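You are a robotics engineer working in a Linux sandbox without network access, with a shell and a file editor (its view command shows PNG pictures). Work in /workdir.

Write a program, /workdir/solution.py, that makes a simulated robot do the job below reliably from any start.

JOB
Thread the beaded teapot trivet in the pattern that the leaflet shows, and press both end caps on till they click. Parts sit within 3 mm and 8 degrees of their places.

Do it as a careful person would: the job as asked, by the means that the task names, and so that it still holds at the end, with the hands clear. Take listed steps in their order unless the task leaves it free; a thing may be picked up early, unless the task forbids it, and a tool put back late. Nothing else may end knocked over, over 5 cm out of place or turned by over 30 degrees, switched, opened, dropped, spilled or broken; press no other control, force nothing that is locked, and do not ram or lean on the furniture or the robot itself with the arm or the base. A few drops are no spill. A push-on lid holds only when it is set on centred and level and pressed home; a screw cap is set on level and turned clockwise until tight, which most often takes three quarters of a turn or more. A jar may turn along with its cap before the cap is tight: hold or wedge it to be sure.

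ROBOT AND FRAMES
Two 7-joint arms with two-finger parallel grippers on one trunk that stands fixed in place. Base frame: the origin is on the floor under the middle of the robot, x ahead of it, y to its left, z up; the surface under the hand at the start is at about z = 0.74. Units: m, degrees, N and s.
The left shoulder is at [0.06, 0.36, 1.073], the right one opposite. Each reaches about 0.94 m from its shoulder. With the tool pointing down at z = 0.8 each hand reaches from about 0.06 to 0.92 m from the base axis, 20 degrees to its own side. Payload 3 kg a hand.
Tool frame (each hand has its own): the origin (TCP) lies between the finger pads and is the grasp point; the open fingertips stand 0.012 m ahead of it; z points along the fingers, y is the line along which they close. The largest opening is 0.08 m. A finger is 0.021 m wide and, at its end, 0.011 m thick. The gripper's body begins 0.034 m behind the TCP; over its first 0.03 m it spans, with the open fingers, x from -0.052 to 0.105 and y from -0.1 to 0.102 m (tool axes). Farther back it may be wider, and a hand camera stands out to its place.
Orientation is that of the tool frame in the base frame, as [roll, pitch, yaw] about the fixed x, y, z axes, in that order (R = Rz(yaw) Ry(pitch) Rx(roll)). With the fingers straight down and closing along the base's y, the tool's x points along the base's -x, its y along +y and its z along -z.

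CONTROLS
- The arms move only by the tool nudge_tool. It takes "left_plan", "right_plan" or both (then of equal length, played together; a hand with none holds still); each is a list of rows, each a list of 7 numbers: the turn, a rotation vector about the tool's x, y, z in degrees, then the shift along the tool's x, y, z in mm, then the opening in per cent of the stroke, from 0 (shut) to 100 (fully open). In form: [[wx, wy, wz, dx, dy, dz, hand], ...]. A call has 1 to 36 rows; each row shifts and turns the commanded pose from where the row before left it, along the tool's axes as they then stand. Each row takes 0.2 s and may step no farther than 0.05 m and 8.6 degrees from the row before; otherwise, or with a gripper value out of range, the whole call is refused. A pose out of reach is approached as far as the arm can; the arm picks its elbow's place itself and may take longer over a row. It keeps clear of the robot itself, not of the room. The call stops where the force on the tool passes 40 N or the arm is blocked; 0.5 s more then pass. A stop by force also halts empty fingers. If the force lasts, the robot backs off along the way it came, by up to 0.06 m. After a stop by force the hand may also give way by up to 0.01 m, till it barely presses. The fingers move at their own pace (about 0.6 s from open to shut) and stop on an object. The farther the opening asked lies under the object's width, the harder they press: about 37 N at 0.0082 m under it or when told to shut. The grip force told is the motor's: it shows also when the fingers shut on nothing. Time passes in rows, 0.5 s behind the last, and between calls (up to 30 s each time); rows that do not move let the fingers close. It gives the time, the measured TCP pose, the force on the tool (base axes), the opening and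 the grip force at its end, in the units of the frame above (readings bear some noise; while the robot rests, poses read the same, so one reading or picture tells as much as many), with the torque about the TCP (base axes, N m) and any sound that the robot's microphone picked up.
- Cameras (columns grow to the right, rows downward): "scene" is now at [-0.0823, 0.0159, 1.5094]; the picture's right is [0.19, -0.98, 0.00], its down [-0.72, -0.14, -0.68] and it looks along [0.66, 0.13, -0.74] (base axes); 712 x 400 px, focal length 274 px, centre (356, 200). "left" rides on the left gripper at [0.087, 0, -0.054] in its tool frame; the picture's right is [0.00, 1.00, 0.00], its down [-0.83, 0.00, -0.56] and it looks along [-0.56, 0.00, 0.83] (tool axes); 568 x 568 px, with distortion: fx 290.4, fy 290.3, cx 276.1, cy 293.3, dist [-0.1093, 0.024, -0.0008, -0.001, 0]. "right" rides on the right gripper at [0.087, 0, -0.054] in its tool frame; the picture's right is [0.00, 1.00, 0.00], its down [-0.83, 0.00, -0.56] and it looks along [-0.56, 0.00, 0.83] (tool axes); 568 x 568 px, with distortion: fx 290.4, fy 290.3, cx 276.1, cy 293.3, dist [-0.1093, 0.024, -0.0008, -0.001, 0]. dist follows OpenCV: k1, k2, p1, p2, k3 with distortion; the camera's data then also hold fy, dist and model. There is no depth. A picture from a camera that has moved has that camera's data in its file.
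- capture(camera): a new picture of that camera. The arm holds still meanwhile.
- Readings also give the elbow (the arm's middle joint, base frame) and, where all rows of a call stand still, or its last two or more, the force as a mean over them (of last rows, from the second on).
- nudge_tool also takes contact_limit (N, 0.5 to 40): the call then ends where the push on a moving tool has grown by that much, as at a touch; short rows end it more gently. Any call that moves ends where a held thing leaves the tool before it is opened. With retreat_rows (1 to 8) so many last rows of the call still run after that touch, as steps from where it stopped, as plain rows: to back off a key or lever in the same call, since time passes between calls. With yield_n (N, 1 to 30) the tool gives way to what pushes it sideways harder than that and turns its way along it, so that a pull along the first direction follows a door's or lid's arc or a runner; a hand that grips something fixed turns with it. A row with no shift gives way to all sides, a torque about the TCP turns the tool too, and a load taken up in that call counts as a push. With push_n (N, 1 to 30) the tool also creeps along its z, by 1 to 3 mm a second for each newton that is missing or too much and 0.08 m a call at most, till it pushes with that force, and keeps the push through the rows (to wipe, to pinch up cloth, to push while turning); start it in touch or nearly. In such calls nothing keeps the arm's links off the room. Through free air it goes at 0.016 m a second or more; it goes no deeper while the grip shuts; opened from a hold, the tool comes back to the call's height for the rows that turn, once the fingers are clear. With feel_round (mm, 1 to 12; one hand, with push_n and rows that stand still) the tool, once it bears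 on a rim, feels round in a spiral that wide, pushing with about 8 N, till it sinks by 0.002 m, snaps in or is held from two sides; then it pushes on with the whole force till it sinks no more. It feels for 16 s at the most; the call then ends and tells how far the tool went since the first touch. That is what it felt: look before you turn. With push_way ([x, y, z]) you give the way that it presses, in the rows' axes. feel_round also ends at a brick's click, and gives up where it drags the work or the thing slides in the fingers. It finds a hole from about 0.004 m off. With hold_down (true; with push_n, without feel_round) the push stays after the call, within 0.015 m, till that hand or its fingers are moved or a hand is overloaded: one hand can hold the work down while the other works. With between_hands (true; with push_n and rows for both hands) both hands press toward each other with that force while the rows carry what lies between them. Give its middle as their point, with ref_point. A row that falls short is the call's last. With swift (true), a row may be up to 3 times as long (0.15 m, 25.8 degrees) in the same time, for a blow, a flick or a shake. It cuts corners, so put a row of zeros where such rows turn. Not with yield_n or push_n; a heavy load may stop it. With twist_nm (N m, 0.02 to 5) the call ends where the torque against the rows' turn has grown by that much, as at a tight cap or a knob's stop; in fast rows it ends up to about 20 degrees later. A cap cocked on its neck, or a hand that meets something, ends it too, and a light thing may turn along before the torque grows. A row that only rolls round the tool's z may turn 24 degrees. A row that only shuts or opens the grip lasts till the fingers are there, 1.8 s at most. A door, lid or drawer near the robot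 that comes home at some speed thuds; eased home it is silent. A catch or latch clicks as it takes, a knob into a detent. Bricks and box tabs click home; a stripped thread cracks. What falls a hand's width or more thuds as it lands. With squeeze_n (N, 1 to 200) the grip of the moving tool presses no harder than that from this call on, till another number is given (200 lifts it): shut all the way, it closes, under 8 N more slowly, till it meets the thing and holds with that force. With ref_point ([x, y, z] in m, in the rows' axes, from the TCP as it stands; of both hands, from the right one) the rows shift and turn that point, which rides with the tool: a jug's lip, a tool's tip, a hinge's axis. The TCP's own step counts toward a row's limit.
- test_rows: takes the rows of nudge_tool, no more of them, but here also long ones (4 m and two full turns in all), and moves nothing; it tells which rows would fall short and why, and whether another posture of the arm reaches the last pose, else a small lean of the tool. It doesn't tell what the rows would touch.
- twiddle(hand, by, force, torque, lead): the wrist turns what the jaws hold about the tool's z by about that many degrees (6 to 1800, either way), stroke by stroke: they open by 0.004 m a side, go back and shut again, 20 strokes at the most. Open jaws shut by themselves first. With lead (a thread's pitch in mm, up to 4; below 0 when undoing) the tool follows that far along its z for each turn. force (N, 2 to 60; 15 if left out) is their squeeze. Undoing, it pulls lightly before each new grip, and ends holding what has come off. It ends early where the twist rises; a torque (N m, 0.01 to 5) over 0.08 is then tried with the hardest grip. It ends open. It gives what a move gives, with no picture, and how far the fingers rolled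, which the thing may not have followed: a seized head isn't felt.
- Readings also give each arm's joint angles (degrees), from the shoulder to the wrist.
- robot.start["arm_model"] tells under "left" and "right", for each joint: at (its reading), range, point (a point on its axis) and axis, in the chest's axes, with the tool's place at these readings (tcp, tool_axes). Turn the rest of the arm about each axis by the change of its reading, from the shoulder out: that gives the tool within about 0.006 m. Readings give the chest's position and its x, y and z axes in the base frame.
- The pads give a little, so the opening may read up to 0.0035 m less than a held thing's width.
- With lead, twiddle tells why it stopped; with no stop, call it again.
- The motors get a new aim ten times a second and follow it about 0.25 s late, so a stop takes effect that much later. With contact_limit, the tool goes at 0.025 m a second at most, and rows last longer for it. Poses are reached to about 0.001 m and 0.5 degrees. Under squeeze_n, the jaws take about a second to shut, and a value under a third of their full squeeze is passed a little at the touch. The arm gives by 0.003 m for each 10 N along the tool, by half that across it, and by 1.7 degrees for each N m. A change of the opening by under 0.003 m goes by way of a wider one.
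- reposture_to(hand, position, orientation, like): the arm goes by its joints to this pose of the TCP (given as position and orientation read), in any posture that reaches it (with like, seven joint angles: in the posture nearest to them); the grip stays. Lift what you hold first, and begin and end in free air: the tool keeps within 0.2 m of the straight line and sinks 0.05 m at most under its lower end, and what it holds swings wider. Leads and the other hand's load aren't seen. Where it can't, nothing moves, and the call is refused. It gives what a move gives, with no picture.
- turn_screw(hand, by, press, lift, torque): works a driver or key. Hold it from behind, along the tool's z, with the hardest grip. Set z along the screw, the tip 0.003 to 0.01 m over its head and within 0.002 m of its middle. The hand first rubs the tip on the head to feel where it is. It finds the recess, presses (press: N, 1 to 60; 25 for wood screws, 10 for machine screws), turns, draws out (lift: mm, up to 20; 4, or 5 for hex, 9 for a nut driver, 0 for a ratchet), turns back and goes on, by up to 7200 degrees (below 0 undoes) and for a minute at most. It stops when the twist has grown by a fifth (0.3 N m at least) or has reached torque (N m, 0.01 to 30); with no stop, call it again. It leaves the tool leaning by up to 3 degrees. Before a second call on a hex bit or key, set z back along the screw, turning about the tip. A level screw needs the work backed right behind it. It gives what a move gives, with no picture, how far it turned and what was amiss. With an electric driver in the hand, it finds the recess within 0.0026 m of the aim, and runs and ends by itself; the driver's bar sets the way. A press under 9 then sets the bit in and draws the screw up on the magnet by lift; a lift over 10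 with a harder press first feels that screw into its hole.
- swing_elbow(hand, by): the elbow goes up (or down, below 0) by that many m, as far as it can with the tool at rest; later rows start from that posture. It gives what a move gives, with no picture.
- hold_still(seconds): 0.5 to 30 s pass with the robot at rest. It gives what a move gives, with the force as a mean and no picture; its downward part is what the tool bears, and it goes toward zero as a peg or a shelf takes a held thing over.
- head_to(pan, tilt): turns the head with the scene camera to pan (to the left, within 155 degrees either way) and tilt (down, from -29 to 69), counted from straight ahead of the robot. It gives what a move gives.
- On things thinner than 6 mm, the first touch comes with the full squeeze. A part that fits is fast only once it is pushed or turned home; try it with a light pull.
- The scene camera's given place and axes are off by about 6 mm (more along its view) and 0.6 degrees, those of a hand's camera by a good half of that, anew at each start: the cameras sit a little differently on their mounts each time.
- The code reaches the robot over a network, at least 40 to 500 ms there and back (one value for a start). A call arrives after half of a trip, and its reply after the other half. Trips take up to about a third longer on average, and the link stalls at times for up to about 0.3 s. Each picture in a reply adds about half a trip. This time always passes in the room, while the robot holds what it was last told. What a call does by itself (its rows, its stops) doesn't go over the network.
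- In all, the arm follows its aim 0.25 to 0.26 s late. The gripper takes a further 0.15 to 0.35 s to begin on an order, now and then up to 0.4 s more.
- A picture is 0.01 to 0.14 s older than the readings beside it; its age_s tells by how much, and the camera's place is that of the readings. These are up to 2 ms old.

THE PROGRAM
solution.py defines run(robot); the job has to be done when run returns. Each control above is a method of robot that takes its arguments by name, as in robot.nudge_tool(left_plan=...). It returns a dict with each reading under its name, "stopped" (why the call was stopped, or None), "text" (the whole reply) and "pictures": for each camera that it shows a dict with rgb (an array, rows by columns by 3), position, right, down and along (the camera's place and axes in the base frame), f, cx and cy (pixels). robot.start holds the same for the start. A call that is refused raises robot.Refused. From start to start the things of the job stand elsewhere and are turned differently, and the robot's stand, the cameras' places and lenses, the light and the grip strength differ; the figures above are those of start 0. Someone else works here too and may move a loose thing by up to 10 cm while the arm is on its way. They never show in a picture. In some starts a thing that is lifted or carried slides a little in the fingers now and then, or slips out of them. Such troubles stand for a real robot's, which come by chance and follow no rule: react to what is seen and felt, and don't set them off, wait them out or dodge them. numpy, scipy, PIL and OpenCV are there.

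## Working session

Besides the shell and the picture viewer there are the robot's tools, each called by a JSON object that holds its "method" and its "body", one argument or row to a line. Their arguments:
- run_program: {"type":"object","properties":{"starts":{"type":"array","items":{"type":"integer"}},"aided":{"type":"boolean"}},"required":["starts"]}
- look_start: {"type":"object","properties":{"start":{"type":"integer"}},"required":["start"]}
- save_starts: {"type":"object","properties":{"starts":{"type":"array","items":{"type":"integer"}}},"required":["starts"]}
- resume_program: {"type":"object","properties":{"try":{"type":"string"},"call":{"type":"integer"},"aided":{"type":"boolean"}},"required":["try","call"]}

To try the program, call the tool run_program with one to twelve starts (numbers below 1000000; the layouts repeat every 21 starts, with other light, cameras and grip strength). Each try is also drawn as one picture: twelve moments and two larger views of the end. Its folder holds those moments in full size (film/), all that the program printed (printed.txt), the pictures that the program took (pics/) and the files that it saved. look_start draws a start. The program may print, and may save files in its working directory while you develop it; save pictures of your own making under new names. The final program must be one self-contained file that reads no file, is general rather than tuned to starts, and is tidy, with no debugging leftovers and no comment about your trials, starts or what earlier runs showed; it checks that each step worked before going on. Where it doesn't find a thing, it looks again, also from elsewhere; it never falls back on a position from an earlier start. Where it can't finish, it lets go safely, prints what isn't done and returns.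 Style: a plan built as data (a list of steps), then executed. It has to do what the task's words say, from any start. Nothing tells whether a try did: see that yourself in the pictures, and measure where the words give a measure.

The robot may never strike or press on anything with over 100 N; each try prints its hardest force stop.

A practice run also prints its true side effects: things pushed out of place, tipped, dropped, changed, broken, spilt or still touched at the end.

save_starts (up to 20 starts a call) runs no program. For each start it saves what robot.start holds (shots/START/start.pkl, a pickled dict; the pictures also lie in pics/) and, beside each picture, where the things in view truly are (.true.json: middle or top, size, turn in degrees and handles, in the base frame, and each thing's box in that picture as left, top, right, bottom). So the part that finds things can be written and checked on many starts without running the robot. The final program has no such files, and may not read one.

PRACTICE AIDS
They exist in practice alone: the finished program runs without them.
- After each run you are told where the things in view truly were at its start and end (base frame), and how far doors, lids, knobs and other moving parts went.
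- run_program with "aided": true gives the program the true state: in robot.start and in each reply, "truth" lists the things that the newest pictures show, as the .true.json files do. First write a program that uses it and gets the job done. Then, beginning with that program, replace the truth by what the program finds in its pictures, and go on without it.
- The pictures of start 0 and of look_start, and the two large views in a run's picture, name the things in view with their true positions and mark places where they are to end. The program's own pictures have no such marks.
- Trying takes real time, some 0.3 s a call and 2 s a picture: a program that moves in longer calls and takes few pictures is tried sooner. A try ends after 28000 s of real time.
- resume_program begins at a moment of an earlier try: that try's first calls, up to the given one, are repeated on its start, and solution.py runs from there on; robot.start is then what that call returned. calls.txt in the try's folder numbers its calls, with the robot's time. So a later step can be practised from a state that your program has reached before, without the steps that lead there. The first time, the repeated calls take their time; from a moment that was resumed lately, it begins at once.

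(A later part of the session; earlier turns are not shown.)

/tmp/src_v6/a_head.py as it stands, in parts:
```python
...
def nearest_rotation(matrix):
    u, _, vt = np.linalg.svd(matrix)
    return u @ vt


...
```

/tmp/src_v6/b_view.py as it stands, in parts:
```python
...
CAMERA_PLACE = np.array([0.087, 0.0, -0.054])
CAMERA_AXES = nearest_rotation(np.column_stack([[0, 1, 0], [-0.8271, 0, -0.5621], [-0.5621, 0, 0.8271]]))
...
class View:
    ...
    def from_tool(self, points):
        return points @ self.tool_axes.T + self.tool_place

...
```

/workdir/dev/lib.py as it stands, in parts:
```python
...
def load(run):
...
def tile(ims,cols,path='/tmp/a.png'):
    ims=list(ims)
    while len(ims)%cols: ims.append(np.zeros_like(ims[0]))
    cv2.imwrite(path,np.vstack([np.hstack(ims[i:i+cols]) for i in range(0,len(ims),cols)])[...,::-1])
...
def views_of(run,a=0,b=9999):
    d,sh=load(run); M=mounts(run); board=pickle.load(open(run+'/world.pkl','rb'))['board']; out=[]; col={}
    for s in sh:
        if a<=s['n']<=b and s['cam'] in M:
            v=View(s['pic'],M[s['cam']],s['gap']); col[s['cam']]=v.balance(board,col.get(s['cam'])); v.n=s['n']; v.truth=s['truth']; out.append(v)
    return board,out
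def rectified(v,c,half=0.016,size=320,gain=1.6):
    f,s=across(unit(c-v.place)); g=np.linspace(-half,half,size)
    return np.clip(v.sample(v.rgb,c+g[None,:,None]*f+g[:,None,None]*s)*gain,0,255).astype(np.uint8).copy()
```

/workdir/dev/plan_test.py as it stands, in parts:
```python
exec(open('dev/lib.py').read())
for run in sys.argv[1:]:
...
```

{"method": "run_program", "body": {
  "starts": [50,56,58,59,60,61,63,64,65,66]
}}

```text
start 50: the program ran to its end; ended at 1836 s after 792 calls; force stops 0; side effects: none; picture: runs/035_start50/film.png
truly, at the start (base frame, m): large red bead middle [0.722, -0.068, 0.763], turned 3.0 degrees; large cream bead middle [0.652, -0.168, 0.763], turned 65.0 degrees; large cream bead middle [0.821, -0.154, 0.763], turned -126.0 degrees; large red bead middle [0.642, 0.145, 0.763], turned 165.0 degrees; large black bead middle [0.61, 0.028, 0.763], turned -98.0 degrees; large green bead middle [0.639, 0.218, 0.763], turned -67.0 degrees; large green bead middle [0.608, -0.048, 0.763], turned 134.0 degrees; large black bead middle [0.596, -0.117, 0.763], turned -116.0 degrees; large black bead middle [0.717, 0.422, 0.763], turned -35.0 degrees; large green bead middle [0.621, 0.444, 0.763], turned -98.0 degrees; large green bead middle [0.682, 0.304, 0.763], turned -91.0 degrees; large black bead middle [0.628, 0.308, 0.763], turned 0.0 degrees; large red bead middle [0.721, -0.228, 0.763], turned 36.0 degrees; large cream bead middle [0.742, 0.256, 0.763], turned 164.0 degrees; large cream bead middle [0.573, 0.29, 0.763], turned 47.0 degrees; large red bead middle [0.769, -0.167, 0.763], turned -81.0 degrees
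truly, at the end (base frame, m): large red bead middle [0.705, 0.051, 0.854], turned -140.0 degrees; large black bead middle [0.706, 0.158, 0.801], turned -75.0 degrees; large black bead middle [0.705, 0.051, 0.833], turned -135.0 degrees; large black bead middle [0.705, 0.159, 0.833], turned -126.0 degrees; large green bead middle [0.705, 0.088, 0.801], turned -97.0 degrees; large black bead middle [0.705, 0.051, 0.801], turned 1.0 degrees; large red bead middle [0.705, 0.051, 0.779], turned 35.0 degrees; large cream bead middle [0.705, 0.123, 0.779], turned 171.0 degrees; large cream bead middle [0.705, 0.087, 0.779], turned 41.0 degrees; large red bead middle [0.705, 0.158, 0.854], turned -70.0 degrees; thin pale bar middle [0.706, 0.105, 0.817], turned -90.0 degrees; thick dark bar middle [0.704, 0.105, 0.873], turned 90.0 degrees; wooden end cap middle [0.719, 0.216, 0.762], turned -20.0 degrees; wooden end cap middle [0.645, -0.006, 0.761], turned -43.0 degrees; blue napkin middle [0.682, -0.517, 0.754]
T 0 the thin pale bar slipped out
T 0 the red bead slipped out
T 9 the black bead slipped out
T 12 the black bead slipped out
T 17 the thick dark bar slipped out
T 18 the end cap is not in its place
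T 19 the end cap did not click
T 19 the end cap did not click
T 19 the end cap did not click
T 19 the end cap did not click
T 19 the end cap did not click
T 19 the end cap did not click
T 19 the end cap did not click
T 19 the end cap did not click
T 19 the end cap did not click
T 19 the end cap did not click
T 19 the end cap did not click
T 19 the end cap did not click
T 19 the end cap did not click
T 19 the end cap did not click
T 19 the end cap did not click
Not done: could not press the end cap on rod 1 till it clicks, nor any later step: the end cap did not click.
calls 792 pics 168 real s 3084 cpu 291

start 56: the program ran to its end; ended at 1668 s after 598 calls; force stops 0; side effects: none; picture: runs/035_start56/film.png
truly, at the start (base frame, m): large red bead middle [0.602, -0.162, 0.763], turned -56.0 degrees; large cream bead middle [0.807, -0.127, 0.763], turned -134.0 degrees; large cream bead middle [0.719, -0.007, 0.763], turned -112.0 degrees; large red bead middle [0.565, 0.401, 0.763], turned 127.0 degrees; large black bead middle [0.578, -0.262, 0.763], turned 29.0 degrees; large green bead middle [0.515, 0.28, 0.763], turned 130.0 degrees; large green bead middle [0.882, -0.109, 0.752], turned 87.0 degrees; large black bead middle [0.801, 0.047, 0.763], turned 170.0 degrees; large black bead middle [0.608, 0.161, 0.763], turned -99.0 degrees; large green bead middle [0.525, 0.2, 0.763], turned 128.0 degrees; large green bead middle [0.654, 0.454, 0.763], turned -12.0 degrees; large black bead middle [0.673, 0.397, 0.763], turned 91.0 degrees; large red bead middle [0.762, -0.179, 0.763], turned -96.0 degrees; large cream bead middle [0.766, 0.314, 0.763], turned 8.0 degrees; large cream bead middle [0.547, 0.152, 0.763], turned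 -64.0 degrees; large red bead middle [0.602, 0.026, 0.763], turned 156.0 degrees
truly, at the end (base frame, m): large red bead middle [0.654, 0.159, 0.854], turned -110.0 degrees; large cream bead middle [0.656, 0.087, 0.854], turned -113.0 degrees; large cream bead middle [0.654, 0.123, 0.854], turned -110.0 degrees; large red bead middle [0.654, 0.051, 0.779], turned 128.0 degrees; large black bead middle [0.655, 0.051, 0.833], turned 10.0 degrees; large green bead middle [0.655, 0.122, 0.833], turned 131.0 degrees; large green bead middle [0.655, 0.088, 0.801], turned 25.0 degrees; large black bead middle [0.654, 0.051, 0.801], turned 162.0 degrees; large black bead middle [0.654, 0.159, 0.801], turned -103.0 degrees; large green bead middle [0.655, 0.123, 0.801], turned 128.0 degrees; large green bead middle [0.655, 0.087, 0.833], turned 14.0 degrees; large black bead middle [0.654, 0.159, 0.833], turned 91.0 degrees; large red bead middle [0.655, 0.05, 0.854], turned -66.0 degrees; large cream bead middle [0.654, 0.087, 0.779], turned 8.0 degrees; large cream bead middle [0.655, 0.123, 0.779], turned -104.0 degrees; large red bead middle [0.655, 0.159, 0.779], turned 154.0 degrees
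T 11 the green bead slipped out
T 17 the thick dark bar slipped out
The trivet is threaded and both end caps are on.
calls 598 pics 125 real s 2419 cpu 225

start 58: the program ran to its end; ended at 1182 s after 461 calls; force stops 0; side effects: none; picture: runs/035_start58/film.png
truly, at the start (base frame, m): large red bead middle [0.561, -0.278, 0.763], turned 40.0 degrees; large cream bead middle [0.695, -0.227, 0.763], turned 25.0 degrees; large cream bead middle [0.469, -0.307, 0.763], turned 107.0 degrees; large red bead middle [0.765, 0.181, 0.763], turned 8.0 degrees; large black bead middle [0.573, -0.093, 0.763], turned -124.0 degrees; large green bead middle [0.625, 0.393, 0.763], turned -87.0 degrees; large green bead middle [0.637, -0.218, 0.763], turned -128.0 degrees; large black bead middle [0.629, -0.269, 0.763], turned -107.0 degrees; large black bead middle [0.486, 0.283, 0.763], turned -165.0 degrees; large green bead middle [0.707, 0.165, 0.763], turned -148.0 degrees; large green bead middle [0.828, 0.121, 0.752], turned 90.0 degrees; large black bead middle [0.519, 0.129, 0.763], turned 80.0 degrees; large red bead middle [0.763, -0.061, 0.763], turned 17.0 degrees; large cream bead middle [0.613, 0.344, 0.763], turned -116.0 degrees; large cream bead middle [0.695, 0.293, 0.763], turned -112.0 degrees; large red bead middle [0.701, -0.14, 0.763], turned 40.0 degrees
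truly, at the end (base frame, m): large red bead middle [0.606, 0.001, 0.854], turned 42.0 degrees; large cream bead middle [0.605, 0.073, 0.854], turned 26.0 degrees; large cream bead middle [0.605, 0.037, 0.854], turned 103.0 degrees; large red bead middle [0.605, 0.109, 0.779], turned 9.0 degrees; large black bead middle [0.605, 0.109, 0.833], turned -133.0 degrees; large green bead middle [0.606, 0.038, 0.833], turned -88.0 degrees; large green bead middle [0.605, 0.073, 0.801], turned -127.0 degrees; large black bead middle [0.606, 0.001, 0.833], turned -108.0 degrees; large black bead middle [0.605, 0.002, 0.801], turned 161.0 degrees; large green bead middle [0.605, 0.038, 0.801], turned -138.0 degrees; large green bead middle [0.605, 0.074, 0.833], turned 37.0 degrees; large black bead middle [0.605, 0.11, 0.801], turned 174.0 degrees; large red bead middle [0.606, 0.002, 0.779], turned 15.0 degrees; large cream bead middle [0.605, 0.037, 0.779], turned -96.0 degrees; large cream bead middle [0.604, 0.073, 0.779], turned -111.0 degrees; large red bead middle [0.606, 0.11, 0.854], turned 40.0 degrees
The trivet is threaded and both end caps are on.
calls 461 pics 102 real s 1817 cpu 173

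start 59: the program ran to its end; ended at 1483 s after 559 calls; force stops 0; side effects: none; picture: runs/035_start59/film.png
truly, at the start (base frame, m): large red bead middle [0.646, -0.224, 0.763], turned -139.0 degrees; large cream bead middle [0.804, -0.015, 0.763], turned -152.0 degrees; large cream bead middle [0.717, -0.26, 0.763], turned -110.0 degrees; large red bead middle [0.821, 0.315, 0.763], turned -65.0 degrees; large black bead middle [0.58, -0.246, 0.763], turned -1.0 degrees; large green bead middle [0.56, 0.387, 0.763], turned -165.0 degrees; large green bead middle [0.662, -0.171, 0.763], turned 75.0 degrees; large black bead middle [0.715, -0.188, 0.763], turned 57.0 degrees; large black bead middle [0.662, 0.232, 0.763], turned -140.0 degrees; large green bead middle [0.815, 0.39, 0.763], turned -154.0 degrees; large green bead middle [0.631, 0.41, 0.763], turned -155.0 degrees; large black bead middle [0.708, 0.464, 0.763], turned 176.0 degrees; large red bead middle [0.805, 0.072, 0.763], turned -37.0 degrees; large cream bead middle [0.601, 0.281, 0.763], turned 18.0 degrees; large cream bead middle [0.757, 0.417, 0.763], turned 35.0 degrees; large red bead middle [0.895, -0.065, 0.763], turned -121.0 degrees
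truly, at the end (base frame, m): large red bead middle [0.705, 0.051, 0.854], turned -139.0 degrees; large cream bead middle [0.706, 0.122, 0.779], turned -106.0 degrees; large cream bead middle [0.705, 0.087, 0.854], turned -130.0 degrees; large red bead middle [0.704, 0.158, 0.854], turned -105.0 degrees; large black bead middle [0.705, 0.158, 0.833], turned -21.0 degrees; large green bead middle [0.705, 0.122, 0.833], turned -167.0 degrees; large green bead middle [0.705, 0.086, 0.833], turned 108.0 degrees; large black bead middle [0.705, 0.051, 0.833], turned 29.0 degrees; large black bead middle [0.706, 0.05, 0.801], turned 151.0 degrees; large green bead middle [0.705, 0.122, 0.801], turned -154.0 degrees; large green bead middle [0.705, 0.086, 0.801], turned -154.0 degrees; large black bead middle [0.704, 0.159, 0.801], turned 175.0 degrees; large red bead middle [0.705, 0.051, 0.779], turned -13.0 degrees; large cream bead middle [0.704, 0.086, 0.779], turned -12.0 degrees; large cream bead middle [0.705, 0.122, 0.854], turned 34.0 degrees; large red bead middle [0.706, 0.158, 0.779], turned -121.0 degrees
The trivet is threaded and both end caps are on.
calls 559 pics 117 real s 2233 cpu 220

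start 60: the program ran to its end; ended at 1960 s after 737 calls; force stops 0; side effects: none; picture: runs/035_start60/film.png
truly, at the start (base frame, m): large red bead middle [0.881, 0.087, 0.752], turned 93.0 degrees; large cream bead middle [0.682, 0.089, 0.763], turned 63.0 degrees; large cream bead middle [0.585, 0.164, 0.763], turned -74.0 degrees; large red bead middle [0.594, 0.427, 0.763], turned -157.0 degrees; large black bead middle [0.765, 0.117, 0.763], turned -12.0 degrees; large green bead middle [0.594, 0.545, 0.763], turned 129.0 degrees; large green bead middle [0.645, -0.002, 0.763], turned 56.0 degrees; large black bead middle [0.557, 0.002, 0.763], turned -4.0 degrees; large black bead middle [0.712, 0.465, 0.763], turned -15.0 degrees; large green bead middle [0.659, 0.431, 0.763], turned -144.0 degrees; large green bead middle [0.532, 0.279, 0.763], turned 133.0 degrees; large black bead middle [0.854, 0.364, 0.763], turned 172.0 degrees; large red bead middle [0.527, -0.167, 0.763], turned 158.0 degrees; large cream bead middle [0.782, 0.437, 0.763], turned 38.0 degrees; large cream bead middle [0.507, 0.411, 0.763], turned 67.0 degrees; large red bead middle [0.543, 0.118, 0.763], turned 10.0 degrees
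truly, at the end (base frame, m): large red bead middle [0.656, 0.259, 0.854], turned -172.0 degrees; large cream bead middle [0.655, 0.224, 0.779], turned 64.0 degrees; large cream bead middle [0.655, 0.187, 0.779], turned -164.0 degrees; large red bead middle [0.655, 0.151, 0.779], turned 164.0 degrees; large black bead middle [0.654, 0.259, 0.801], turned -2.0 degrees; large green bead middle [0.655, 0.187, 0.833], turned 129.0 degrees; large green bead middle [0.654, 0.187, 0.801], turned 104.0 degrees; large black bead middle [0.655, 0.151, 0.801], turned -2.0 degrees; large black bead middle [0.655, 0.259, 0.833], turned -15.0 degrees; large green bead middle [0.655, 0.222, 0.833], turned 176.0 degrees; large green bead middle [0.655, 0.223, 0.801], turned 141.0 degrees; large black bead middle [0.655, 0.15, 0.833], turned 171.0 degrees; large red bead middle [0.655, 0.152, 0.854], turned 161.0 degrees; large cream bead middle [0.654, 0.187, 0.854], turned 34.0 degrees; large cream bead middle [0.655, 0.222, 0.854], turned 67.0 degrees; large red bead middle [0.655, 0.259, 0.779], turned 21.0 degrees
T 8 the thin pale bar slipped out
T 18 the end cap slipped out
T 18 the end cap slipped out
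T 18 the fingers met something on the way to the end cap
The trivet is threaded and both end caps are on.
calls 737 pics 158 real s 3102 cpu 475

start 61: the program ran to its end; ended at 1302 s after 521 calls; force stops 0; side effects: none; picture: runs/035_start61/film.png
truly, at the start (base frame, m): large red bead middle [0.678, -0.053, 0.763], turned 34.0 degrees; large cream bead middle [0.52, -0.31, 0.763], turned 70.0 degrees; large cream bead middle [0.724, -0.228, 0.763], turned -96.0 degrees; large red bead middle [0.533, 0.417, 0.763], turned 109.0 degrees; large black bead middle [0.667, -0.289, 0.763], turned -60.0 degrees; large green bead middle [0.635, 0.268, 0.763], turned -141.0 degrees; large green bead middle [0.832, -0.054, 0.763], turned -15.0 degrees; large black bead middle [0.678, -0.136, 0.763], turned -147.0 degrees; large black bead middle [0.836, 0.152, 0.763], turned -37.0 degrees; large green bead middle [0.623, 0.378, 0.763], turned 97.0 degrees; large green bead middle [0.806, 0.199, 0.763], turned -10.0 degrees; large black bead middle [0.731, 0.337, 0.763], turned -67.0 degrees; large red bead middle [0.769, -0.043, 0.763], turned -84.0 degrees; large cream bead middle [0.738, 0.125, 0.763], turned 48.0 degrees; large cream bead middle [0.819, 0.091, 0.763], turned 96.0 degrees; large red bead middle [0.513, -0.167, 0.763], turned -125.0 degrees
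truly, at the end (base frame, m): large red bead middle [0.655, 0.108, 0.779], turned 37.0 degrees; large cream bead middle [0.655, 0.037, 0.854], turned 72.0 degrees; large cream bead middle [0.655, 0.072, 0.854], turned -97.0 degrees; large red bead middle [0.655, 0.001, 0.854], turned 109.0 degrees; large black bead middle [0.655, 0.001, 0.833], turned -63.0 degrees; large green bead middle [0.655, 0.037, 0.833], turned -163.0 degrees; large green bead middle [0.655, 0.072, 0.833], turned 3.0 degrees; large black bead middle [0.655, 0.108, 0.833], turned -147.0 degrees; large black bead middle [0.655, 0.109, 0.801], turned -29.0 degrees; large green bead middle [0.655, 0.036, 0.801], turned 99.0 degrees; large green bead middle [0.655, 0.073, 0.801], turned -10.0 degrees; large black bead middle [0.655, 0.0, 0.801], turned -76.0 degrees; large red bead middle [0.655, 0.109, 0.854], turned -105.0 degrees; large cream bead middle [0.655, 0.072, 0.779], turned 90.0 degrees; large cream bead middle [0.656, 0.037, 0.779], turned 94.0 degrees; large red bead middle [0.655, 0.001, 0.779], turned -133.0 degrees
T 8 the fingers did not close on the thin pale bar
The trivet is threaded and both end caps are on.
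calls 521 pics 111 real s 2041 cpu 218

start 63: the program ran to its end; ended at 1316 s after 526 calls; force stops 0; side effects: none; picture: runs/035_start63/film.png
truly, at the start (base frame, m): large red bead middle [0.803, -0.02, 0.763], turned 3.0 degrees; large cream bead middle [0.822, -0.098, 0.763], turned 24.0 degrees; large cream bead middle [0.725, -0.019, 0.763], turned 94.0 degrees; large red bead middle [0.55, 0.198, 0.763], turned -131.0 degrees; large black bead middle [0.549, -0.025, 0.763], turned -174.0 degrees; large green bead middle [0.547, 0.121, 0.763], turned 129.0 degrees; large green bead middle [0.702, -0.077, 0.763], turned 80.0 degrees; large black bead middle [0.552, -0.157, 0.763], turned -24.0 degrees; large black bead middle [0.654, 0.459, 0.763], turned 112.0 degrees; large green bead middle [0.857, 0.312, 0.763], turned -44.0 degrees; large green bead middle [0.626, 0.509, 0.763], turned 163.0 degrees; large black bead middle [0.673, 0.387, 0.763], turned 71.0 degrees; large red bead middle [0.552, -0.073, 0.763], turned -139.0 degrees; large cream bead middle [0.522, 0.265, 0.763], turned -96.0 degrees; large cream bead middle [0.551, 0.393, 0.763], turned 155.0 degrees; large red bead middle [0.759, -0.114, 0.763], turned 21.0 degrees
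truly, at the end (base frame, m): large red bead middle [0.656, 0.208, 0.779], turned -106.0 degrees; large cream bead middle [0.654, 0.173, 0.779], turned 71.0 degrees; large cream bead middle [0.655, 0.174, 0.854], turned 76.0 degrees; large red bead middle [0.655, 0.102, 0.779], turned -167.0 degrees; large black bead middle [0.655, 0.209, 0.801], turned -165.0 degrees; large green bead middle [0.655, 0.138, 0.801], turned 164.0 degrees; large green bead middle [0.655, 0.172, 0.833], turned 39.0 degrees; large black bead middle [0.655, 0.101, 0.833], turned -25.0 degrees; large black bead middle [0.655, 0.209, 0.833], turned 108.0 degrees; large green bead middle [0.656, 0.173, 0.801], turned -29.0 degrees; large green bead middle [0.656, 0.137, 0.833], turned 167.0 degrees; large black bead middle [0.656, 0.102, 0.801], turned 32.0 degrees; large red bead middle [0.655, 0.209, 0.854], turned -89.0 degrees; large cream bead middle [0.655, 0.138, 0.779], turned -110.0 degrees; large cream bead middle [0.655, 0.137, 0.854], turned 134.0 degrees; large red bead middle [0.655, 0.102, 0.854], turned 17.0 degrees
T 19 the end cap slipped out
The trivet is threaded and both end caps are on.
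calls 526 pics 113 real s 2105 cpu 191

start 64: the program ran to its end; ended at 1475 s after 530 calls; force stops 0; side effects: none; picture: runs/035_start64/film.png
truly, at the start (base frame, m): large red bead middle [0.781, -0.02, 0.763], turned 13.0 degrees; large cream bead middle [0.557, -0.092, 0.763], turned -4.0 degrees; large cream bead middle [0.689, 0.006, 0.763], turned 106.0 degrees; large red bead middle [0.657, 0.475, 0.763], turned 93.0 degrees; large black bead middle [0.702, -0.053, 0.763], turned -63.0 degrees; large green bead middle [0.731, 0.357, 0.763], turned 81.0 degrees; large green bead middle [0.562, -0.202, 0.763], turned -157.0 degrees; large black bead middle [0.647, 0.08, 0.763], turned 21.0 degrees; large black bead middle [0.615, 0.189, 0.763], turned 117.0 degrees; large green bead middle [0.605, 0.514, 0.763], turned -118.0 degrees; large green bead middle [0.599, 0.307, 0.763], turned 116.0 degrees; large black bead middle [0.721, 0.508, 0.763], turned -28.0 degrees; large red bead middle [0.682, -0.204, 0.763], turned -149.0 degrees; large cream bead middle [0.888, 0.354, 0.763], turned -176.0 degrees; large cream bead middle [0.753, 0.424, 0.763], turned -12.0 degrees; large red bead middle [0.775, -0.107, 0.763], turned 124.0 degrees
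truly, at the end (base frame, m): large red bead middle [0.704, 0.21, 0.779], turned 40.0 degrees; large cream bead middle [0.705, 0.138, 0.854], turned -4.0 degrees; large cream bead middle [0.706, 0.173, 0.779], turned 134.0 degrees; large red bead middle [0.705, 0.102, 0.779], turned 93.0 degrees; large black bead middle [0.704, 0.209, 0.833], turned -13.0 degrees; large green bead middle [0.705, 0.174, 0.833], turned 81.0 degrees; large green bead middle [0.705, 0.138, 0.833], turned -156.0 degrees; large black bead middle [0.706, 0.102, 0.801], turned 103.0 degrees; large black bead middle [0.704, 0.209, 0.801], turned 173.0 degrees; large green bead middle [0.705, 0.138, 0.801], turned -117.0 degrees; large green bead middle [0.706, 0.173, 0.801], turned 165.0 degrees; large black bead middle [0.706, 0.101, 0.833], turned -30.0 degrees; large red bead middle [0.706, 0.21, 0.854], turned -154.0 degrees; large cream bead middle [0.706, 0.137, 0.779], turned -170.0 degrees; large cream bead middle [0.705, 0.173, 0.854], turned -13.0 degrees; large red bead middle [0.705, 0.101, 0.854], turned 124.0 degrees
The trivet is threaded and both end caps are on.
calls 530 pics 113 real s 2225 cpu 233

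start 65: the program ran to its end; ended at 1220 s after 512 calls; force stops 0; side effects: none; picture: runs/035_start65/film.png
truly, at the start (base frame, m): large red bead middle [0.577, -0.172, 0.763], turned -63.0 degrees; large cream bead middle [0.527, 0.092, 0.763], turned -89.0 degrees; large cream bead middle [0.756, 0.025, 0.763], turned 140.0 degrees; large red bead middle [0.728, 0.422, 0.763], turned 23.0 degrees; large black bead middle [0.689, -0.174, 0.763], turned -160.0 degrees; large green bead middle [0.789, 0.423, 0.763], turned -15.0 degrees; large green bead middle [0.721, -0.125, 0.763], turned -18.0 degrees; large black bead middle [0.558, -0.086, 0.763], turned 84.0 degrees; large black bead middle [0.662, 0.485, 0.763], turned 16.0 degrees; large green bead middle [0.668, 0.315, 0.763], turned 85.0 degrees; large green bead middle [0.702, 0.223, 0.763], turned 125.0 degrees; large black bead middle [0.65, 0.271, 0.763], turned -25.0 degrees; large red bead middle [0.795, -0.07, 0.763], turned 93.0 degrees; large cream bead middle [0.528, 0.336, 0.763], turned -96.0 degrees; large cream bead middle [0.735, 0.279, 0.763], turned 157.0 degrees; large red bead middle [0.61, -0.09, 0.763], turned -83.0 degrees
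truly, at the end (base frame, m): large red bead middle [0.656, 0.209, 0.854], turned -67.0 degrees; large cream bead middle [0.655, 0.137, 0.779], turned -88.0 degrees; large cream bead middle [0.654, 0.173, 0.854], turned 144.0 degrees; large red bead middle [0.655, 0.208, 0.779], turned 30.0 degrees; large black bead middle [0.655, 0.101, 0.833], turned -160.0 degrees; large green bead middle [0.656, 0.172, 0.833], turned -16.0 degrees; large green bead middle [0.654, 0.136, 0.833], turned -18.0 degrees; large black bead middle [0.654, 0.1, 0.801], turned 82.0 degrees; large black bead middle [0.654, 0.209, 0.833], turned 13.0 degrees; large green bead middle [0.655, 0.137, 0.801], turned 135.0 degrees; large green bead middle [0.654, 0.173, 0.801], turned 120.0 degrees; large black bead middle [0.655, 0.208, 0.801], turned 17.0 degrees; large red bead middle [0.654, 0.1, 0.854], turned 91.0 degrees; large cream bead middle [0.654, 0.136, 0.854], turned -106.0 degrees; large cream bead middle [0.655, 0.173, 0.779], turned 164.0 degrees; large red bead middle [0.655, 0.101, 0.779], turned -53.0 degrees
The trivet is threaded and both end caps are on.
calls 512 pics 111 real s 2011 cpu 181

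start 66: the program ran to its end; ended at 1420 s after 538 calls; force stops 0; side effects: none; picture: runs/035_start66/film.png
truly, at the start (base frame, m): large red bead middle [0.656, -0.187, 0.763], turned 65.0 degrees; large cream bead middle [0.679, -0.323, 0.763], turned 42.0 degrees; large cream bead middle [0.749, -0.234, 0.763], turned 28.0 degrees; large red bead middle [0.787, 0.206, 0.763], turned -103.0 degrees; large black bead middle [0.839, -0.214, 0.763], turned 75.0 degrees; large green bead middle [0.665, 0.329, 0.763], turned 107.0 degrees; large green bead middle [0.65, -0.27, 0.763], turned 21.0 degrees; large black bead middle [0.531, -0.27, 0.763], turned -180.0 degrees; large black bead middle [0.562, 0.315, 0.763], turned -16.0 degrees; large green bead middle [0.715, 0.301, 0.763], turned -52.0 degrees; large green bead middle [0.659, 0.38, 0.763], turned -89.0 degrees; large black bead middle [0.786, 0.11, 0.763], turned 12.0 degrees; large red bead middle [0.764, -0.28, 0.763], turned -106.0 degrees; large cream bead middle [0.512, 0.278, 0.763], turned -116.0 degrees; large cream bead middle [0.698, 0.094, 0.763], turned -30.0 degrees; large red bead middle [0.536, -0.196, 0.763], turned 150.0 degrees
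truly, at the end (base frame, m): large red bead middle [0.656, 0.059, 0.779], turned 77.0 degrees; large cream bead middle [0.655, -0.012, 0.854], turned 44.0 degrees; large cream bead middle [0.655, 0.023, 0.779], turned 29.0 degrees; large red bead middle [0.655, 0.06, 0.854], turned -103.0 degrees; large black bead middle [0.654, -0.049, 0.801], turned 93.0 degrees; large green bead middle [0.656, -0.013, 0.801], turned 131.0 degrees; large green bead middle [0.655, -0.013, 0.833], turned 71.0 degrees; large black bead middle [0.654, 0.059, 0.833], turned 153.0 degrees; large black bead middle [0.655, -0.048, 0.833], turned -16.0 degrees; large green bead middle [0.655, 0.023, 0.801], turned -52.0 degrees; large green bead middle [0.655, 0.024, 0.833], turned -90.0 degrees; large black bead middle [0.655, 0.059, 0.801], turned 13.0 degrees; large red bead middle [0.656, -0.049, 0.854], turned -104.0 degrees; large cream bead middle [0.655, 0.023, 0.854], turned -114.0 degrees; large cream bead middle [0.655, -0.012, 0.779], turned 10.0 degrees; large red bead middle [0.655, -0.048, 0.779], turned 150.0 degrees
T 10 the green bead slipped out
The trivet is threaded and both end caps are on.
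calls 538 pics 115 real s 2192 cpu 217
```

```bash
cd /workdir; grep -n -A32 "thread 17" runs/035_start50/notes.txt | cut -c1-230 | head -50
```

```text
261:[649] thread 17 26.5 None [-0.1, -0.8, 0.7]
262-[653] bar ends [np.float64(-0.0013003497238891005), np.float64(-0.0011222702200501084)]
263-[656] axis end cap [0. 0. 1.] 0.0 1
264-[667] elbow left [27.1, 32.8, -23.2, 102.7, -21.6, 28.6, 67.0]
265-[669] axis end cap [0. 0. 1.] 0.0 3
266-[669] inspected end cap [0.7893 0.3168 0.7598] [0. 0. 1.] 0.0 5.066666666666667
267-[673] pick end cap [0.7893 0.3168 0.7598] left [  0.7893   0.3168   0.7653 -90.       0.       0.    ] 0.0337 0.0 0.06 err [0.4879 0.0511 1.0474]
268-[676] gap 0.0199
269-[676] path 15 0.54 [[789, 317, 776], [786, 302, 782], [778, 259, 808], [770, 216, 862], [762, 173, 896]]
270-[678] held end cap [0.7173 0.     4.7257] miss 0.49 [ 0.9133  0.9667  0.6015 79.9989  4.7709]
271-[680] thread 18 13.7 None [0.2, 1.8, 3.3]
272-[684] seat 18 [ 25.5864  -1.1988 -41.6465] 1.91 0.4666666666666667 0.10437621042286895
273-[686] seat 18 [ 28.7596  19.2797 -43.3667] 0.74 0.5 0.09471457131158334
274-[688] seat 18 [-0.1519 -2.7051 -9.7976] 3.08 0.5166666666666667 0.11195708577965599
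275-[688] TROUBLE the end cap is not in its place [  0.6941   0.1239   0.9926 -60.       0.       0.    ]
276-[694] frame [0.7053 0.1047 0.3023] 10 0.9 8.91995040585115e-05
277-[695] elbow left [-1.6, 34.3, 30.0, 90.7, -19.0, 60.1, -96.1]
278-[697] seat 18 [ 27.858   -1.0869 -45.961 ] 1.87 0.4666666666666667 0.10671170009382705
279-[699] seat 18 [ 24.6147  20.2879 -40.4204] 2.16 0.55 0.10402500538207961
280-[701] seat 18 [  2.0161  -3.7733 -15.9482] 2.88 0.4166666666666667 0.1396571736952282
281-[704] touch [-0.0287 -0.5811 -3.842 ] [-0.2, 0.3, 0.2]
282-[705] push 22 None [-1.0, 1.4, 22.1] [0.7077, 0.1594, 0.9067] None
283-[706] TROUBLE the end cap did not click [  0.7061   0.1595   0.929  -89.2      0.       0.    ]
284-[710] touch [-0.6118 -0.0766 -4.0374] [0.0, -0.8, -0.4]
285-[711] push 22 None [-1.0, 1.4, 21.4] [0.7069, 0.1598, 0.9067] None
286-[712] TROUBLE the end cap did not click [  0.7055   0.1605   0.9285 -90.1      0.1     -0.1   ]
287-[716] touch [-0.6335 -0.9107 -4.0434] [-0.9, -0.1, -1.1]
288-[717] push 22 None [-1.1, 3.5, 21.9] [0.7071, 0.1589, 0.9067] None
289-[718] TROUBLE the end cap did not click [  0.7044   0.1599   0.9292 -90.      -0.2      0.1   ]
290-[722] touch [ 0.1936  0.6242 -5.0132] [0.2, -0.4, -0.4]
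291-[723] push 22 None [-1.5, 2.6, 22.1] [0.7075, 0.1604, 0.9068] None
292-[724] TROUBLE the end cap did not click [  0.705    0.1609   0.9284 -89.4      0.1      0.1   ]
293-[728] touch [ 0.7591  0.3328 -4.1135] [0.1, -0.7, -0.1]
```

```bash
cd /workdir && grep -B12 -A6 "did not close" runs/035_start61/notes.txt | cut -c1-250; echo; grep -A40 "thread 17" runs/035_start60/notes.txt | cut -c1-230
```

```text
[227] held green bead [-0.3865  0.      3.3637] miss 0.38 [0.9723 0.85   0.6306 7.1328 0.5463]
[229] thread 6 27.7 None [0.1, -0.1, -0.5]
[233] seat 6 [-2.0202  0.7343  2.073 ] 1.03 0.9 0.5841470559870531
[236] axis black bead [-0.051   0.0944  0.9942] 1.26 1
[236] pick black bead [0.7312 0.3363 0.763 ] left [  0.7312   0.3363   0.766  -90.       0.       0.    ] 0.038400000000000004 0.0 0.06 err [-0.752  -1.0978  0.1663]
[239] gap 0.0241
[239] path 27 0.91 [[732, 337, 773], [731, 323, 778], [728, 279, 778], [725, 235, 778], [722, 191, 814], [719, 147, 878], [716, 103, 878], [713, 59, 868], [710, 16, 895]]
[241] held black bead [-0.4498  0.      1.3968] miss 0.55 [0.9765 0.85   0.6496 5.0749 0.8077]
[243] thread 7 34.0 None [0.5, -0.5, 0.5]
[247] seat 7 [-0.4156 -1.4146 -2.2026] 1.33 0.9333333333333333 0.5137913740113575
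[250] pick thin pale bar [0.5944 0.1706 0.7567] left [  0.5944   0.1706   0.7657 -90.4193   0.       0.    ] 0.03400001135885883 0.02 0.09 err [-0.5834 -0.3773 -1.2956]
[253] gap 0.0
[254] TROUBLE the fingers did not close on the thin pale bar [  0.595    0.1709   0.767  -90.4193   0.       0.    ]
[255] search thin pale bar
[267] elbow left [83.7, 15.4, -62.3, 138.6, -29.7, 14.2, 72.8]
[271] elbow left [70.0, 11.2, -49.5, 137.7, -42.6, 16.6, 82.0]
[274] pick thin pale bar [0.5565 0.1078 0.7568] left [  0.5564   0.1738   0.7659 -89.9312   0.       0.    ] 0.03399993994546564 0.0 0.06 err [ 0.139  -1.0782  1.3769]
[277] gap 0.0186
[277] spot [  0.728    0.2503   0.7671 -90.       0.       0.    ] 0.38

[411] thread 17 27.2 None [0.3, 0.3, 1.0]
[415] bar ends [np.float64(-0.002916858588880213), np.float64(-0.001983448203798936)]
[418] axis end cap [-0.0534  0.8733  0.4843] 2.44 1
[429] elbow left [9.9, 32.2, -20.8, 98.0, -4.6, 47.0, 75.7]
[431] axis end cap [0. 0. 1.] 0.0 3
[431] inspected end cap [0.7408 0.5082 0.7599] [0. 0. 1.] 0.0 5.866666666666668
[435] pick end cap [0.7408 0.5081 0.7599] left [  0.7408   0.5081   0.7654 -90.       0.       0.    ] 0.0337 0.0 0.06 err [-1.2868  0.4545 -2.4121]
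[438] gap 0.0197
[438] path 21 0.73 [[742, 508, 777], [740, 493, 783], [734, 449, 783], [728, 405, 783], [722, 361, 799], [716, 318, 863], [711, 274, 898]]
[439] TROUBLE the end cap slipped out [  0.7088   0.2648   0.9103 -89.5     -0.2      0.2   ]
[440] search end cap
[442] elbow left [-5.5, 58.8, 32.2, 50.9, -28.2, 106.1, -180.3]
[446] elbow left [-0.5, 57.0, 21.6, 50.6, -20.4, 104.9, -183.3]
[465] axis end cap [-0.4785  0.6619 -0.577 ] 60.73 3
[465] inspected end cap [0.6118 0.2976 0.7624] [-0.4785  0.6619 -0.577 ] 125.239814069839 2.3860696299534183
[469] axis end cap [0. 0. 1.] 0.0 1
[477] elbow right [3.6, 19.2, 18.7, 117.9, 34.9, 43.5, -105.1]
[483] axis end cap [0. 0. 1.] 0.0 3
[483] inspected end cap [ 0.5963 -0.0672  0.7603] [0. 0. 1.] 0.0 4.396383812759816
[488] pick end cap [ 0.5964 -0.0672  0.7601] left [  0.5964  -0.0672   0.7656 -40.       0.       0.    ] 0.0337 0.0 0.06 err [ 0.1564  2.1434 -1.1032]
[491] gap 0.0192
[491] path 29 1.0 [[596, -69, 777], [606, -58, 782], [634, -24, 792], [662, 10, 782], [690, 44, 820], [709, 81, 862], [709, 126, 862], [709, 170, 882], [709, 215, 882], [709, 260, 919]]
[492] TROUBLE the end cap slipped out [  0.7085   0.2518   0.9052 -87.4     -0.4      0.6   ]
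[493] search end cap
[495] elbow left [0.3, 59.2, 23.7, 47.3, -22.1, 106.7, -182.0]
[520] centred left [2.9, 9.2, 1.9, 130.6, 17.0, 34.8, -40.0] [-0.3929 -0.1685  0.2   ]
[522] pick end cap [0.6118 0.2976 0.7618] left [  0.6089   0.3004   0.7704 -30.6265 -10.0354  -5.9664] 0.0337 0.0 0.09 err [ 0.6004 -0.1305 -0.3803]
[524] TROUBLE the fingers met something on the way to the end cap [  0.6094   0.3004   0.8264 -30.6    -10.6     -5.9   ]
[537] elbow left [25.9, 52.3, -16.4, 67.3, -17.2, 46.6, 67.6]
[539] axis end cap [0. 0. 1.] 0.0 3
[539] inspected end cap [0.9003 0.2296 0.7484] [0. 0. 1.] 0.0 3.4895354225678705
[542] centred left [6.8, 54.3, 1.9, 62.8, 8.5, 39.8, -31.5] [-0.3071 -0.5065 -0.4   ]
[544] pick end cap [0.9002 0.2297 0.7481] left [  0.8972   0.2306   0.7604 -34.862  -24.0832   4.3188] 0.0337 1.83 0.06 err [ 0.8627  0.5587 -0.8198]
[547] gap 0.0189
[547] spot [  0.772    0.339    0.7771 -60.     -22.       7.    ] 0.38
[547] path 17 0.51 [[896, 230, 774], [896, 230, 790], [865, 257, 800], [834, 284, 790], [803, 312, 790], [772, 339, 810]]
[550] down [-1.1043  0.0039 -3.8251] stopped in row 12 (left hand): the force on the tool changed by as much as was asked; the commanded pose now lies on the row's line, as far along as the tool got [-0.6, -0.1, -0.1]
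[557] axis end cap [0. 0. 1.] 0.0 1
[571] axis end cap [0. 0. 1.] 0.0 3
[571] inspected end cap [0.774  0.3369 0.7598] [0. 0. 1.] 0.0 4.522154462947858
[575] pick end cap [0.774  0.3368 0.7599] left [  0.774    0.3368   0.7654 -90.       0.       0.    ] 0.0337 0.0 0.06 err [ 0.7072 -0.9423 -0.1129]
```

```bash
cd /workdir && grep -h -E "^\S+ thread 1[89]" runs/03[3-5]*/notes.txt | awk '{print $3,$4,$5,$(NF)}' | tr '\n' ';' ; echo; grep -h -E "^\S+ seat 1[89]" runs/03[3-5]*/notes.txt | sed 's/\[ */[/g' | awk '{printf "%s %.2f %.2f; ", $(NF-2),$(NF-1),$NF}' ; echo; grep -h "held end cap" runs/03[3-5]*/notes.txt | sed 's/.*miss//; s/\[ */[/g' | tr -d '[]' | awk '{printf "%.3f/%.0f/%.1f ", $2,$5,$6}'
```

```text
18 11.1 None 0.5];19 9.6 None 0.6];18 11.4 None 0.0];19 10.7 None -0.5];18 12.0 None -0.1];19 10.2 None 0.0];18 11.6 None 0.6];19 11.8 None 2.2];18 12.2 None -1.1];19 11.9 None -0.4];18 10.7 None -0.8];19 11.2 None -0.3];18 11.9 None 0.7];19 10.9 None -0.6];18 10.5 None 0.3];19 11.3 None 0.4];18 9.4 None -0.2];19 9.9 None 0.1];18 10.2 None 0.0];19 11.6 None 0.5];18 9.2 None -0.6];19 11.5 None 0.9];18 10.5 None -0.2];19 10.7 None 0.1];18 11.0 None 0.9];19 9.1 None 0.0];18 11.1 None 0.9];19 10.3 None -0.8];18 10.8 None 1.3];19 10.3 None -0.4];18 13.7 None 3.3];18 9.9 None -0.1];19 11.6 None -0.6];18 11.5 None 0.1];19 11.3 None 0.3];18 10.2 None -0.6];19 10.6 None -0.4];18 10.2 None -0.8];19 10.5 None 0.9];18 12.2 None 3.4];19 12.2 None 1.6];18 12.2 None 0.3];19 11.8 None 0.9];18 10.2 None 1.3];19 11.8 None 0.5];18 12.1 None 0.3];19 10.1 None 0.4];18 11.5 None 1.1];19 10.3 None 1.1];
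1.27 0.78 0.42; 0.76 0.68 0.44; 0.82 0.82 0.62; 1.55 0.90 0.62; 1.67 0.90 0.63; 1.67 0.88 0.66; 1.86 0.77 0.60; 0.87 0.77 0.61; 0.46 1.00 0.70; 0.7 1.00 0.75; 1.65 0.90 0.58; 1.09 0.87 0.58; 0.19 1.00 0.74; 1.23 0.93 0.75; 2.7 0.67 0.60; 1.45 0.67 0.61; 1.15 0.77 0.66; 0.9 0.83 0.64; 2.36 0.80 0.60; 1.58 0.75 0.61; 1.05 0.72 0.53; 0.53 0.73 0.51; 1.2 0.80 0.56; 0.78 0.75 0.59; 0.4 0.97 0.64; 1.56 0.82 0.63; 1.85 0.88 0.59; 0.91 0.92 0.60; 1.43 1.00 0.60; 0.9 0.93 0.66; 1.74 0.80 0.62; 1.25 0.88 0.65; 0.56 0.98 0.64; 0.66 0.98 0.66; 1.69 0.85 0.61; 0.86 0.83 0.66; 1.49 0.88 0.64; 1.56 0.83 0.65; 1.74 0.82 0.60; 1.04 0.80 0.63; 1.99 0.78 0.47; 1.71 0.77 0.45; 0.76 0.95 0.70; 0.36 0.92 0.72; 1.8 0.67 0.47; 2.06 0.68 0.46; 1.33 0.93 0.54; 0.78 0.83 0.58; 0.63 1.00 0.63; 0.58 0.95 0.65; 2.12 0.78 0.57; 1.59 0.83 0.63; 0.55 0.98 0.70; 0.74 0.93 0.71; 2.13 0.80 0.57; 1.27 0.87 0.66; 1.52 0.93 0.62; 0.6 1.00 0.63; 0.81 0.83 0.71; 0.08 0.88 0.74; 1.91 0.47 0.10; 0.74 0.50 0.09; 3.08 0.52 0.11; 1.87 0.47 0.11; 2.16 0.55 0.10; 2.88 0.42 0.14; 0.43 0.93 0.70; 0.51 0.97 0.75; 1.8 0.87 0.60; 1.18 0.87 0.63; 1.41 0.97 0.63; 0.81 0.87 0.68; 0.48 1.00 0.53; 0.86 1.00 0.53; 0.93 0.95 0.70; 0.8 0.85 0.74; 1.66 0.70 0.59; 1.21 0.75 0.59; 0.54 0.95 0.67; 0.22 0.93 0.70; 1.67 0.80 0.61; 1.34 0.70 0.61; 0.26 0.93 0.67; 0.59 0.92 0.69; 1.3 0.93 0.62; 1.05 0.83 0.62; 1.1 0.93 0.65; 0.89 0.87 0.65; 1.72 0.87 0.64; 0.57 0.70 0.66; 0.42 0.98 0.67; 0.48 0.87 0.73; 2.07 0.83 0.61; 1.64 0.85 0.60; 0.46 1.00 0.65; 0.27 1.00 0.67; 2.52 0.82 0.60; 1.52 0.75 0.60; 1.46 0.75 0.51; 1.03 0.92 0.49; 1.79 0.67 0.56; 0.86 0.68 0.59; 
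0.923/91/2.8 0.922/79/4.2 0.919/72/4.7 0.918/131/3.3 0.914/69/3.2 0.914/73/5.6 0.925/103/7.2 0.929/115/4.1 0.921/103/4.3 0.925/103/3.8 0.919/119/4.3 0.919/114/1.8 0.921/103/3.8 0.914/70/4.8 0.917/103/3.6 0.920/99/2.9 0.926/103/6.8 0.923/104/6.7 0.923/83/4.9 0.931/86/5.0 0.914/81/5.0 0.918/55/5.2 0.926/50/0.5 0.921/133/1.9 0.917/83/3.9 0.923/113/1.8 0.919/103/6.5 0.916/80/5.1 0.914/103/6.4 0.911/114/3.9 0.913/80/4.8 0.915/109/4.7 0.912/97/4.5 0.919/103/3.1 0.919/74/4.5 0.921/98/3.7 0.917/70/3.2 0.909/79/4.4 0.918/48/4.7 0.920/113/3.9 0.920/86/4.2 0.924/84/5.1 0.923/75/3.4 0.927/103/5.1 0.916/103/5.4 0.916/72/4.2 0.915/80/2.2 0.919/84/4.4 0.926/103/5.3 
```

```bash
cd /workdir && cat > /tmp/v.py <<'E'
exec(open('dev/lib.py').read())
b,vs=views_of('runs/035_start50',650,702)
print([v.n for v in vs])
ims=[]
for v in vs:
    if v.n in (656,661,665,669,673): ims.append(rectified(v,np.array([0.7893,0.3168,0.7598]),0.02,240))
    elif v.n==678: ims.append(rectified(v,v.from_tool(np.array([0.0007,0,0.0047])),0.02,240))
    elif v.n in (684,686,688,701): ims.append(rectified(v,np.array([0.705,0.159,0.889]),0.02,240))
b,vs=views_of('runs/035_start59',500,600)
L=[l for l in open('runs/035_start59/notes.txt') if 'held end cap' in l or 'seat 18' in l]
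for l in L:
    n=int(l[1:l.index(']')]); v=[v for v in vs if v.n==n][0]
    ims.append(rectified(v,v.from_tool(np.array([0.0,0,0.005])) if 'held' in l else np.array([0.705,0.159,0.889]),0.02,240))
tile(ims,5)
E
python3 /tmp/v.py
```

```text
[653, 656, 660, 664, 669, 673, 678, 684, 686, 688, 690, 692, 694, 697, 699, 701]
```

View /tmp/a.png

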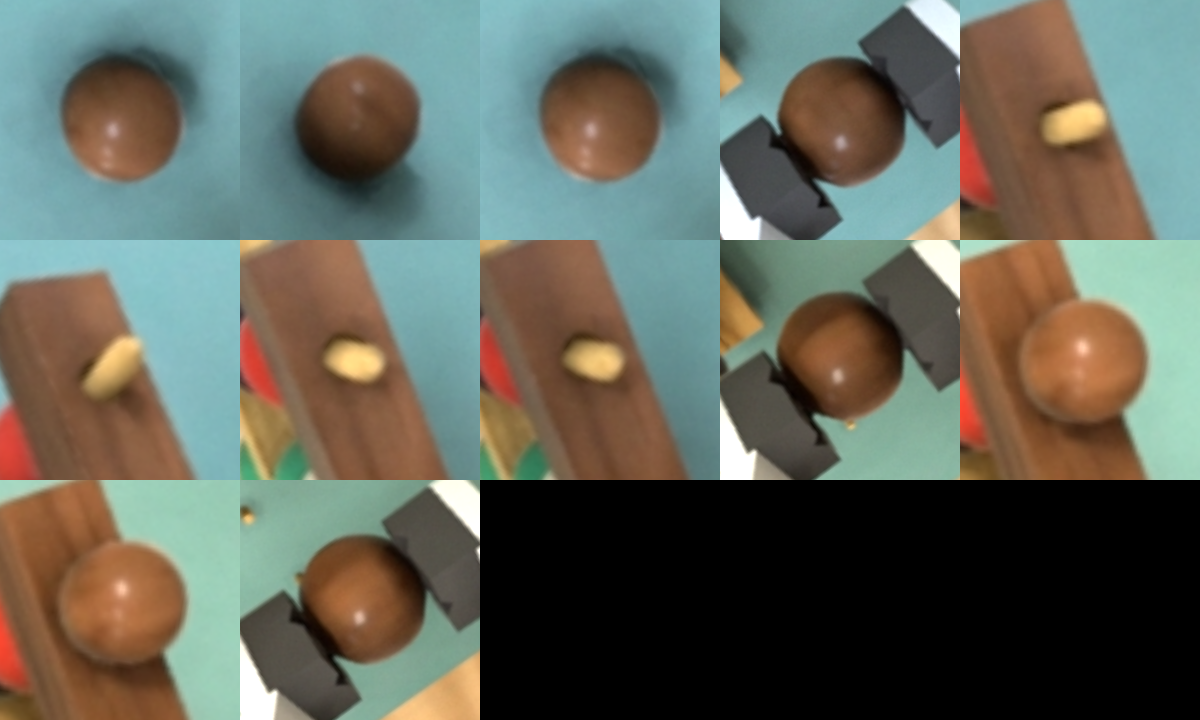

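```bash
cd /workdir && cat > /tmp/s.py <<'E'
exec(open('dev/lib.py').read())
def show(run,a,b):
    d=pickle.load(open(run+'/log.pkl','rb'))
    for e in d['log']:
        if a<=e['n']<=b:
            o=e['out']
            if e['pics']:
                p=list(e['pics'].values())[0]; A=nearest_rotation(np.column_stack([p[k] for k in ("right","down","along")]))@CAMERA_AXES.T
                print(e['n'],'pic tool',np.array(p['position'])-A@CAMERA_PLACE,o.get('left_position'))
            else: print(e['n'],{k:(len(v) if 'plan' in k else v) for k,v in e['kw'].items()},o['left_position'],o['left_orientation'],o['left_contact_force'],o['left_ft_torque'],o['left_finger_gap'],o['stopped'],o.get('heard'),o['time'],o['left_joint angles'])
show(sys.argv[1],int(sys.argv[2]),int(sys.argv[3]))
E
python3 /tmp/s.py runs/035_start50 675 683; grep frame runs/035_start50/notes.txt; grep -E "mount" runs/035_start50/notes.txt;  grep -E "^\S+ (seat|thread) " runs/035_start50/notes.txt | cut -c1-70 | tail -22; grep -n "thread 18 12.2 None" runs/035*/notes.txt
```

```text
675 {'left_plan': 15, 'contact_limit': 4} [0.7897, 0.3169, 0.765] [-179.8, 0.1, 90.1] [0.3, 0.0, 0.6] [0.01, 0.02, 0.01] 0.0338 None None 1649.2 [-11.1, 58.8, 19.3, 76.4, -22.0, 48.6, -75.6]
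676 {'left_plan': 2, 'squeeze_n': 3} [0.7898, 0.3169, 0.7652] [-179.8, 0.1, 90.1] [-0.8, 0.5, -0.8] [-0.01, -0.02, 0.02] 0.0199 None None 1652.7 [-11.1, 58.8, 19.3, 76.4, -22.0, 48.6, -75.6]
677 {'left_plan': 15} [0.762, 0.1553, 0.9213] [-179.8, 0.1, 90.1] [0.2, -0.2, -0.5] [-0.07, -0.02, -0.02] 0.0199 None None 1660.4 [-2.2, 44.7, 25.3, 78.5, -19.8, 61.4, -63.7]
678 pic tool [0.7624 0.1541 0.9203] None
679 {'left_plan': 8} [0.7031, 0.1636, 0.9137] [-179.9, 0.0, 90.5] [-0.9, -1.0, 0.4] [-0.02, 0.04, 0.03] 0.0199 None None 1662.8 [-6.0, 34.5, 26.7, 97.3, -18.6, 52.7, -61.4]
680 {'left_plan': 9, 'contact_limit': 4} [0.7035, 0.1635, 0.8951] [-179.9, 0.0, 90.5] [0.2, 1.8, 3.3] [0.02, 0.02, 0.02] 0.0199 None None 1665.2 [-5.5, 36.2, 26.0, 97.4, -19.4, 51.0, -60.9]
681 {'left_plan': 2, 'squeeze_n': 200} [0.7037, 0.1623, 0.894] [-179.9, 0.0, 90.5] [0.2, -0.1, -0.3] [0.0, -0.02, -0.01] 0.0299 None thud 1666.3 [-5.4, 36.4, 26.0, 97.3, -19.5, 50.9, -60.9]
682 {'left_plan': 5} [0.7032, 0.1626, 0.935] [-179.9, 0.0, 90.5] [0.5, -0.5, -0.5] [-0.01, 0.02, -0.01] 0.0299 None None 1667.9 [-6.2, 32.8, 27.2, 96.6, -17.6, 54.9, -62.0]
683 {'left_plan': 10} [0.6886, 0.1184, 0.992] [-180.0, 0.0, 145.2] [0.0, -0.3, 0.1] [-0.04, 0.01, -0.02] 0.0801 None None 1670.4 [4.2, 27.2, 19.9, 94.2, -10.3, 60.3, -7.6]
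[32] frame [0.7051 0.1049 0.1702] 174 0.7816091954022989 0.0001346748943298304
[694] frame [0.7053 0.1047 0.3023] 10 0.9 8.91995040585115e-05
[13] mount right [ 3.1593  3.8322 -2.7827 -0.3488 -0.423   2.637 ] 45
[26] mount left [ 3.8473 -4.4078  3.1786  0.4887  1.8776  1.4351] 39
[431] thread 10 27.3 None [0.1, -0.3, 0.4]
[435] seat 10 [ 0.4446 -0.3604 -0.3226] 0.32 0.9333333333333333 0.5992
[445] thread 11 25.5 None [0.4, -1.0, -0.1]
[449] seat 11 [-0.6003 -0.3021 -0.7597] 0.9 0.9333333333333333 0.62785
[480] thread 12 35.9 None [0.3, 0.7, -0.9]
[484] seat 12 [ 0.4583 -1.689  -1.7722] 0.68 0.8833333333333333 0.5816
[527] thread 13 33.0 None [0.7, -0.1, -0.5]
[531] seat 13 [-0.3813 -0.3794  0.917 ] 0.43 0.9666666666666667 0.4997
[541] thread 14 26.1 None [1.1, -0.3, 0.1]
[545] seat 14 [-3.1152  0.6671  3.4195] 1.18 0.9333333333333333 0.7027
[570] thread 15 25.7 None [-0.8, -0.5, -0.7]
[574] seat 15 [-3.3725  2.2871  4.1761] 0.94 0.95 0.7363120395859852
[599] thread 16 35.0 None [0.5, 0.3, 1.0]
[603] seat 16 [ 0.0094  1.085  -0.0512] 0.94 0.9833333333333333 0.5587
[649] thread 17 26.5 None [-0.1, -0.8, 0.7]
[680] thread 18 13.7 None [0.2, 1.8, 3.3]
[684] seat 18 [ 25.5864  -1.1988 -41.6465] 1.91 0.4666666666666667 0.1
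[686] seat 18 [ 28.7596  19.2797 -43.3667] 0.74 0.5 0.0947145713115833
[688] seat 18 [-0.1519 -2.7051 -9.7976] 3.08 0.5166666666666667 0.1119
[697] seat 18 [ 27.858   -1.0869 -45.961 ] 1.87 0.4666666666666667 0.1
[699] seat 18 [ 24.6147  20.2879 -40.4204] 2.16 0.55 0.104025005382079
[701] seat 18 [  2.0161  -3.7733 -15.9482] 2.88 0.4166666666666667 0.1
runs/035_start61/notes.txt:221:[472] thread 18 12.2 None [-0.2, -0.2, 3.4]
runs/035_start63/notes.txt:192:[389] thread 18 12.2 None [0.0, -1.8, 0.3]
```

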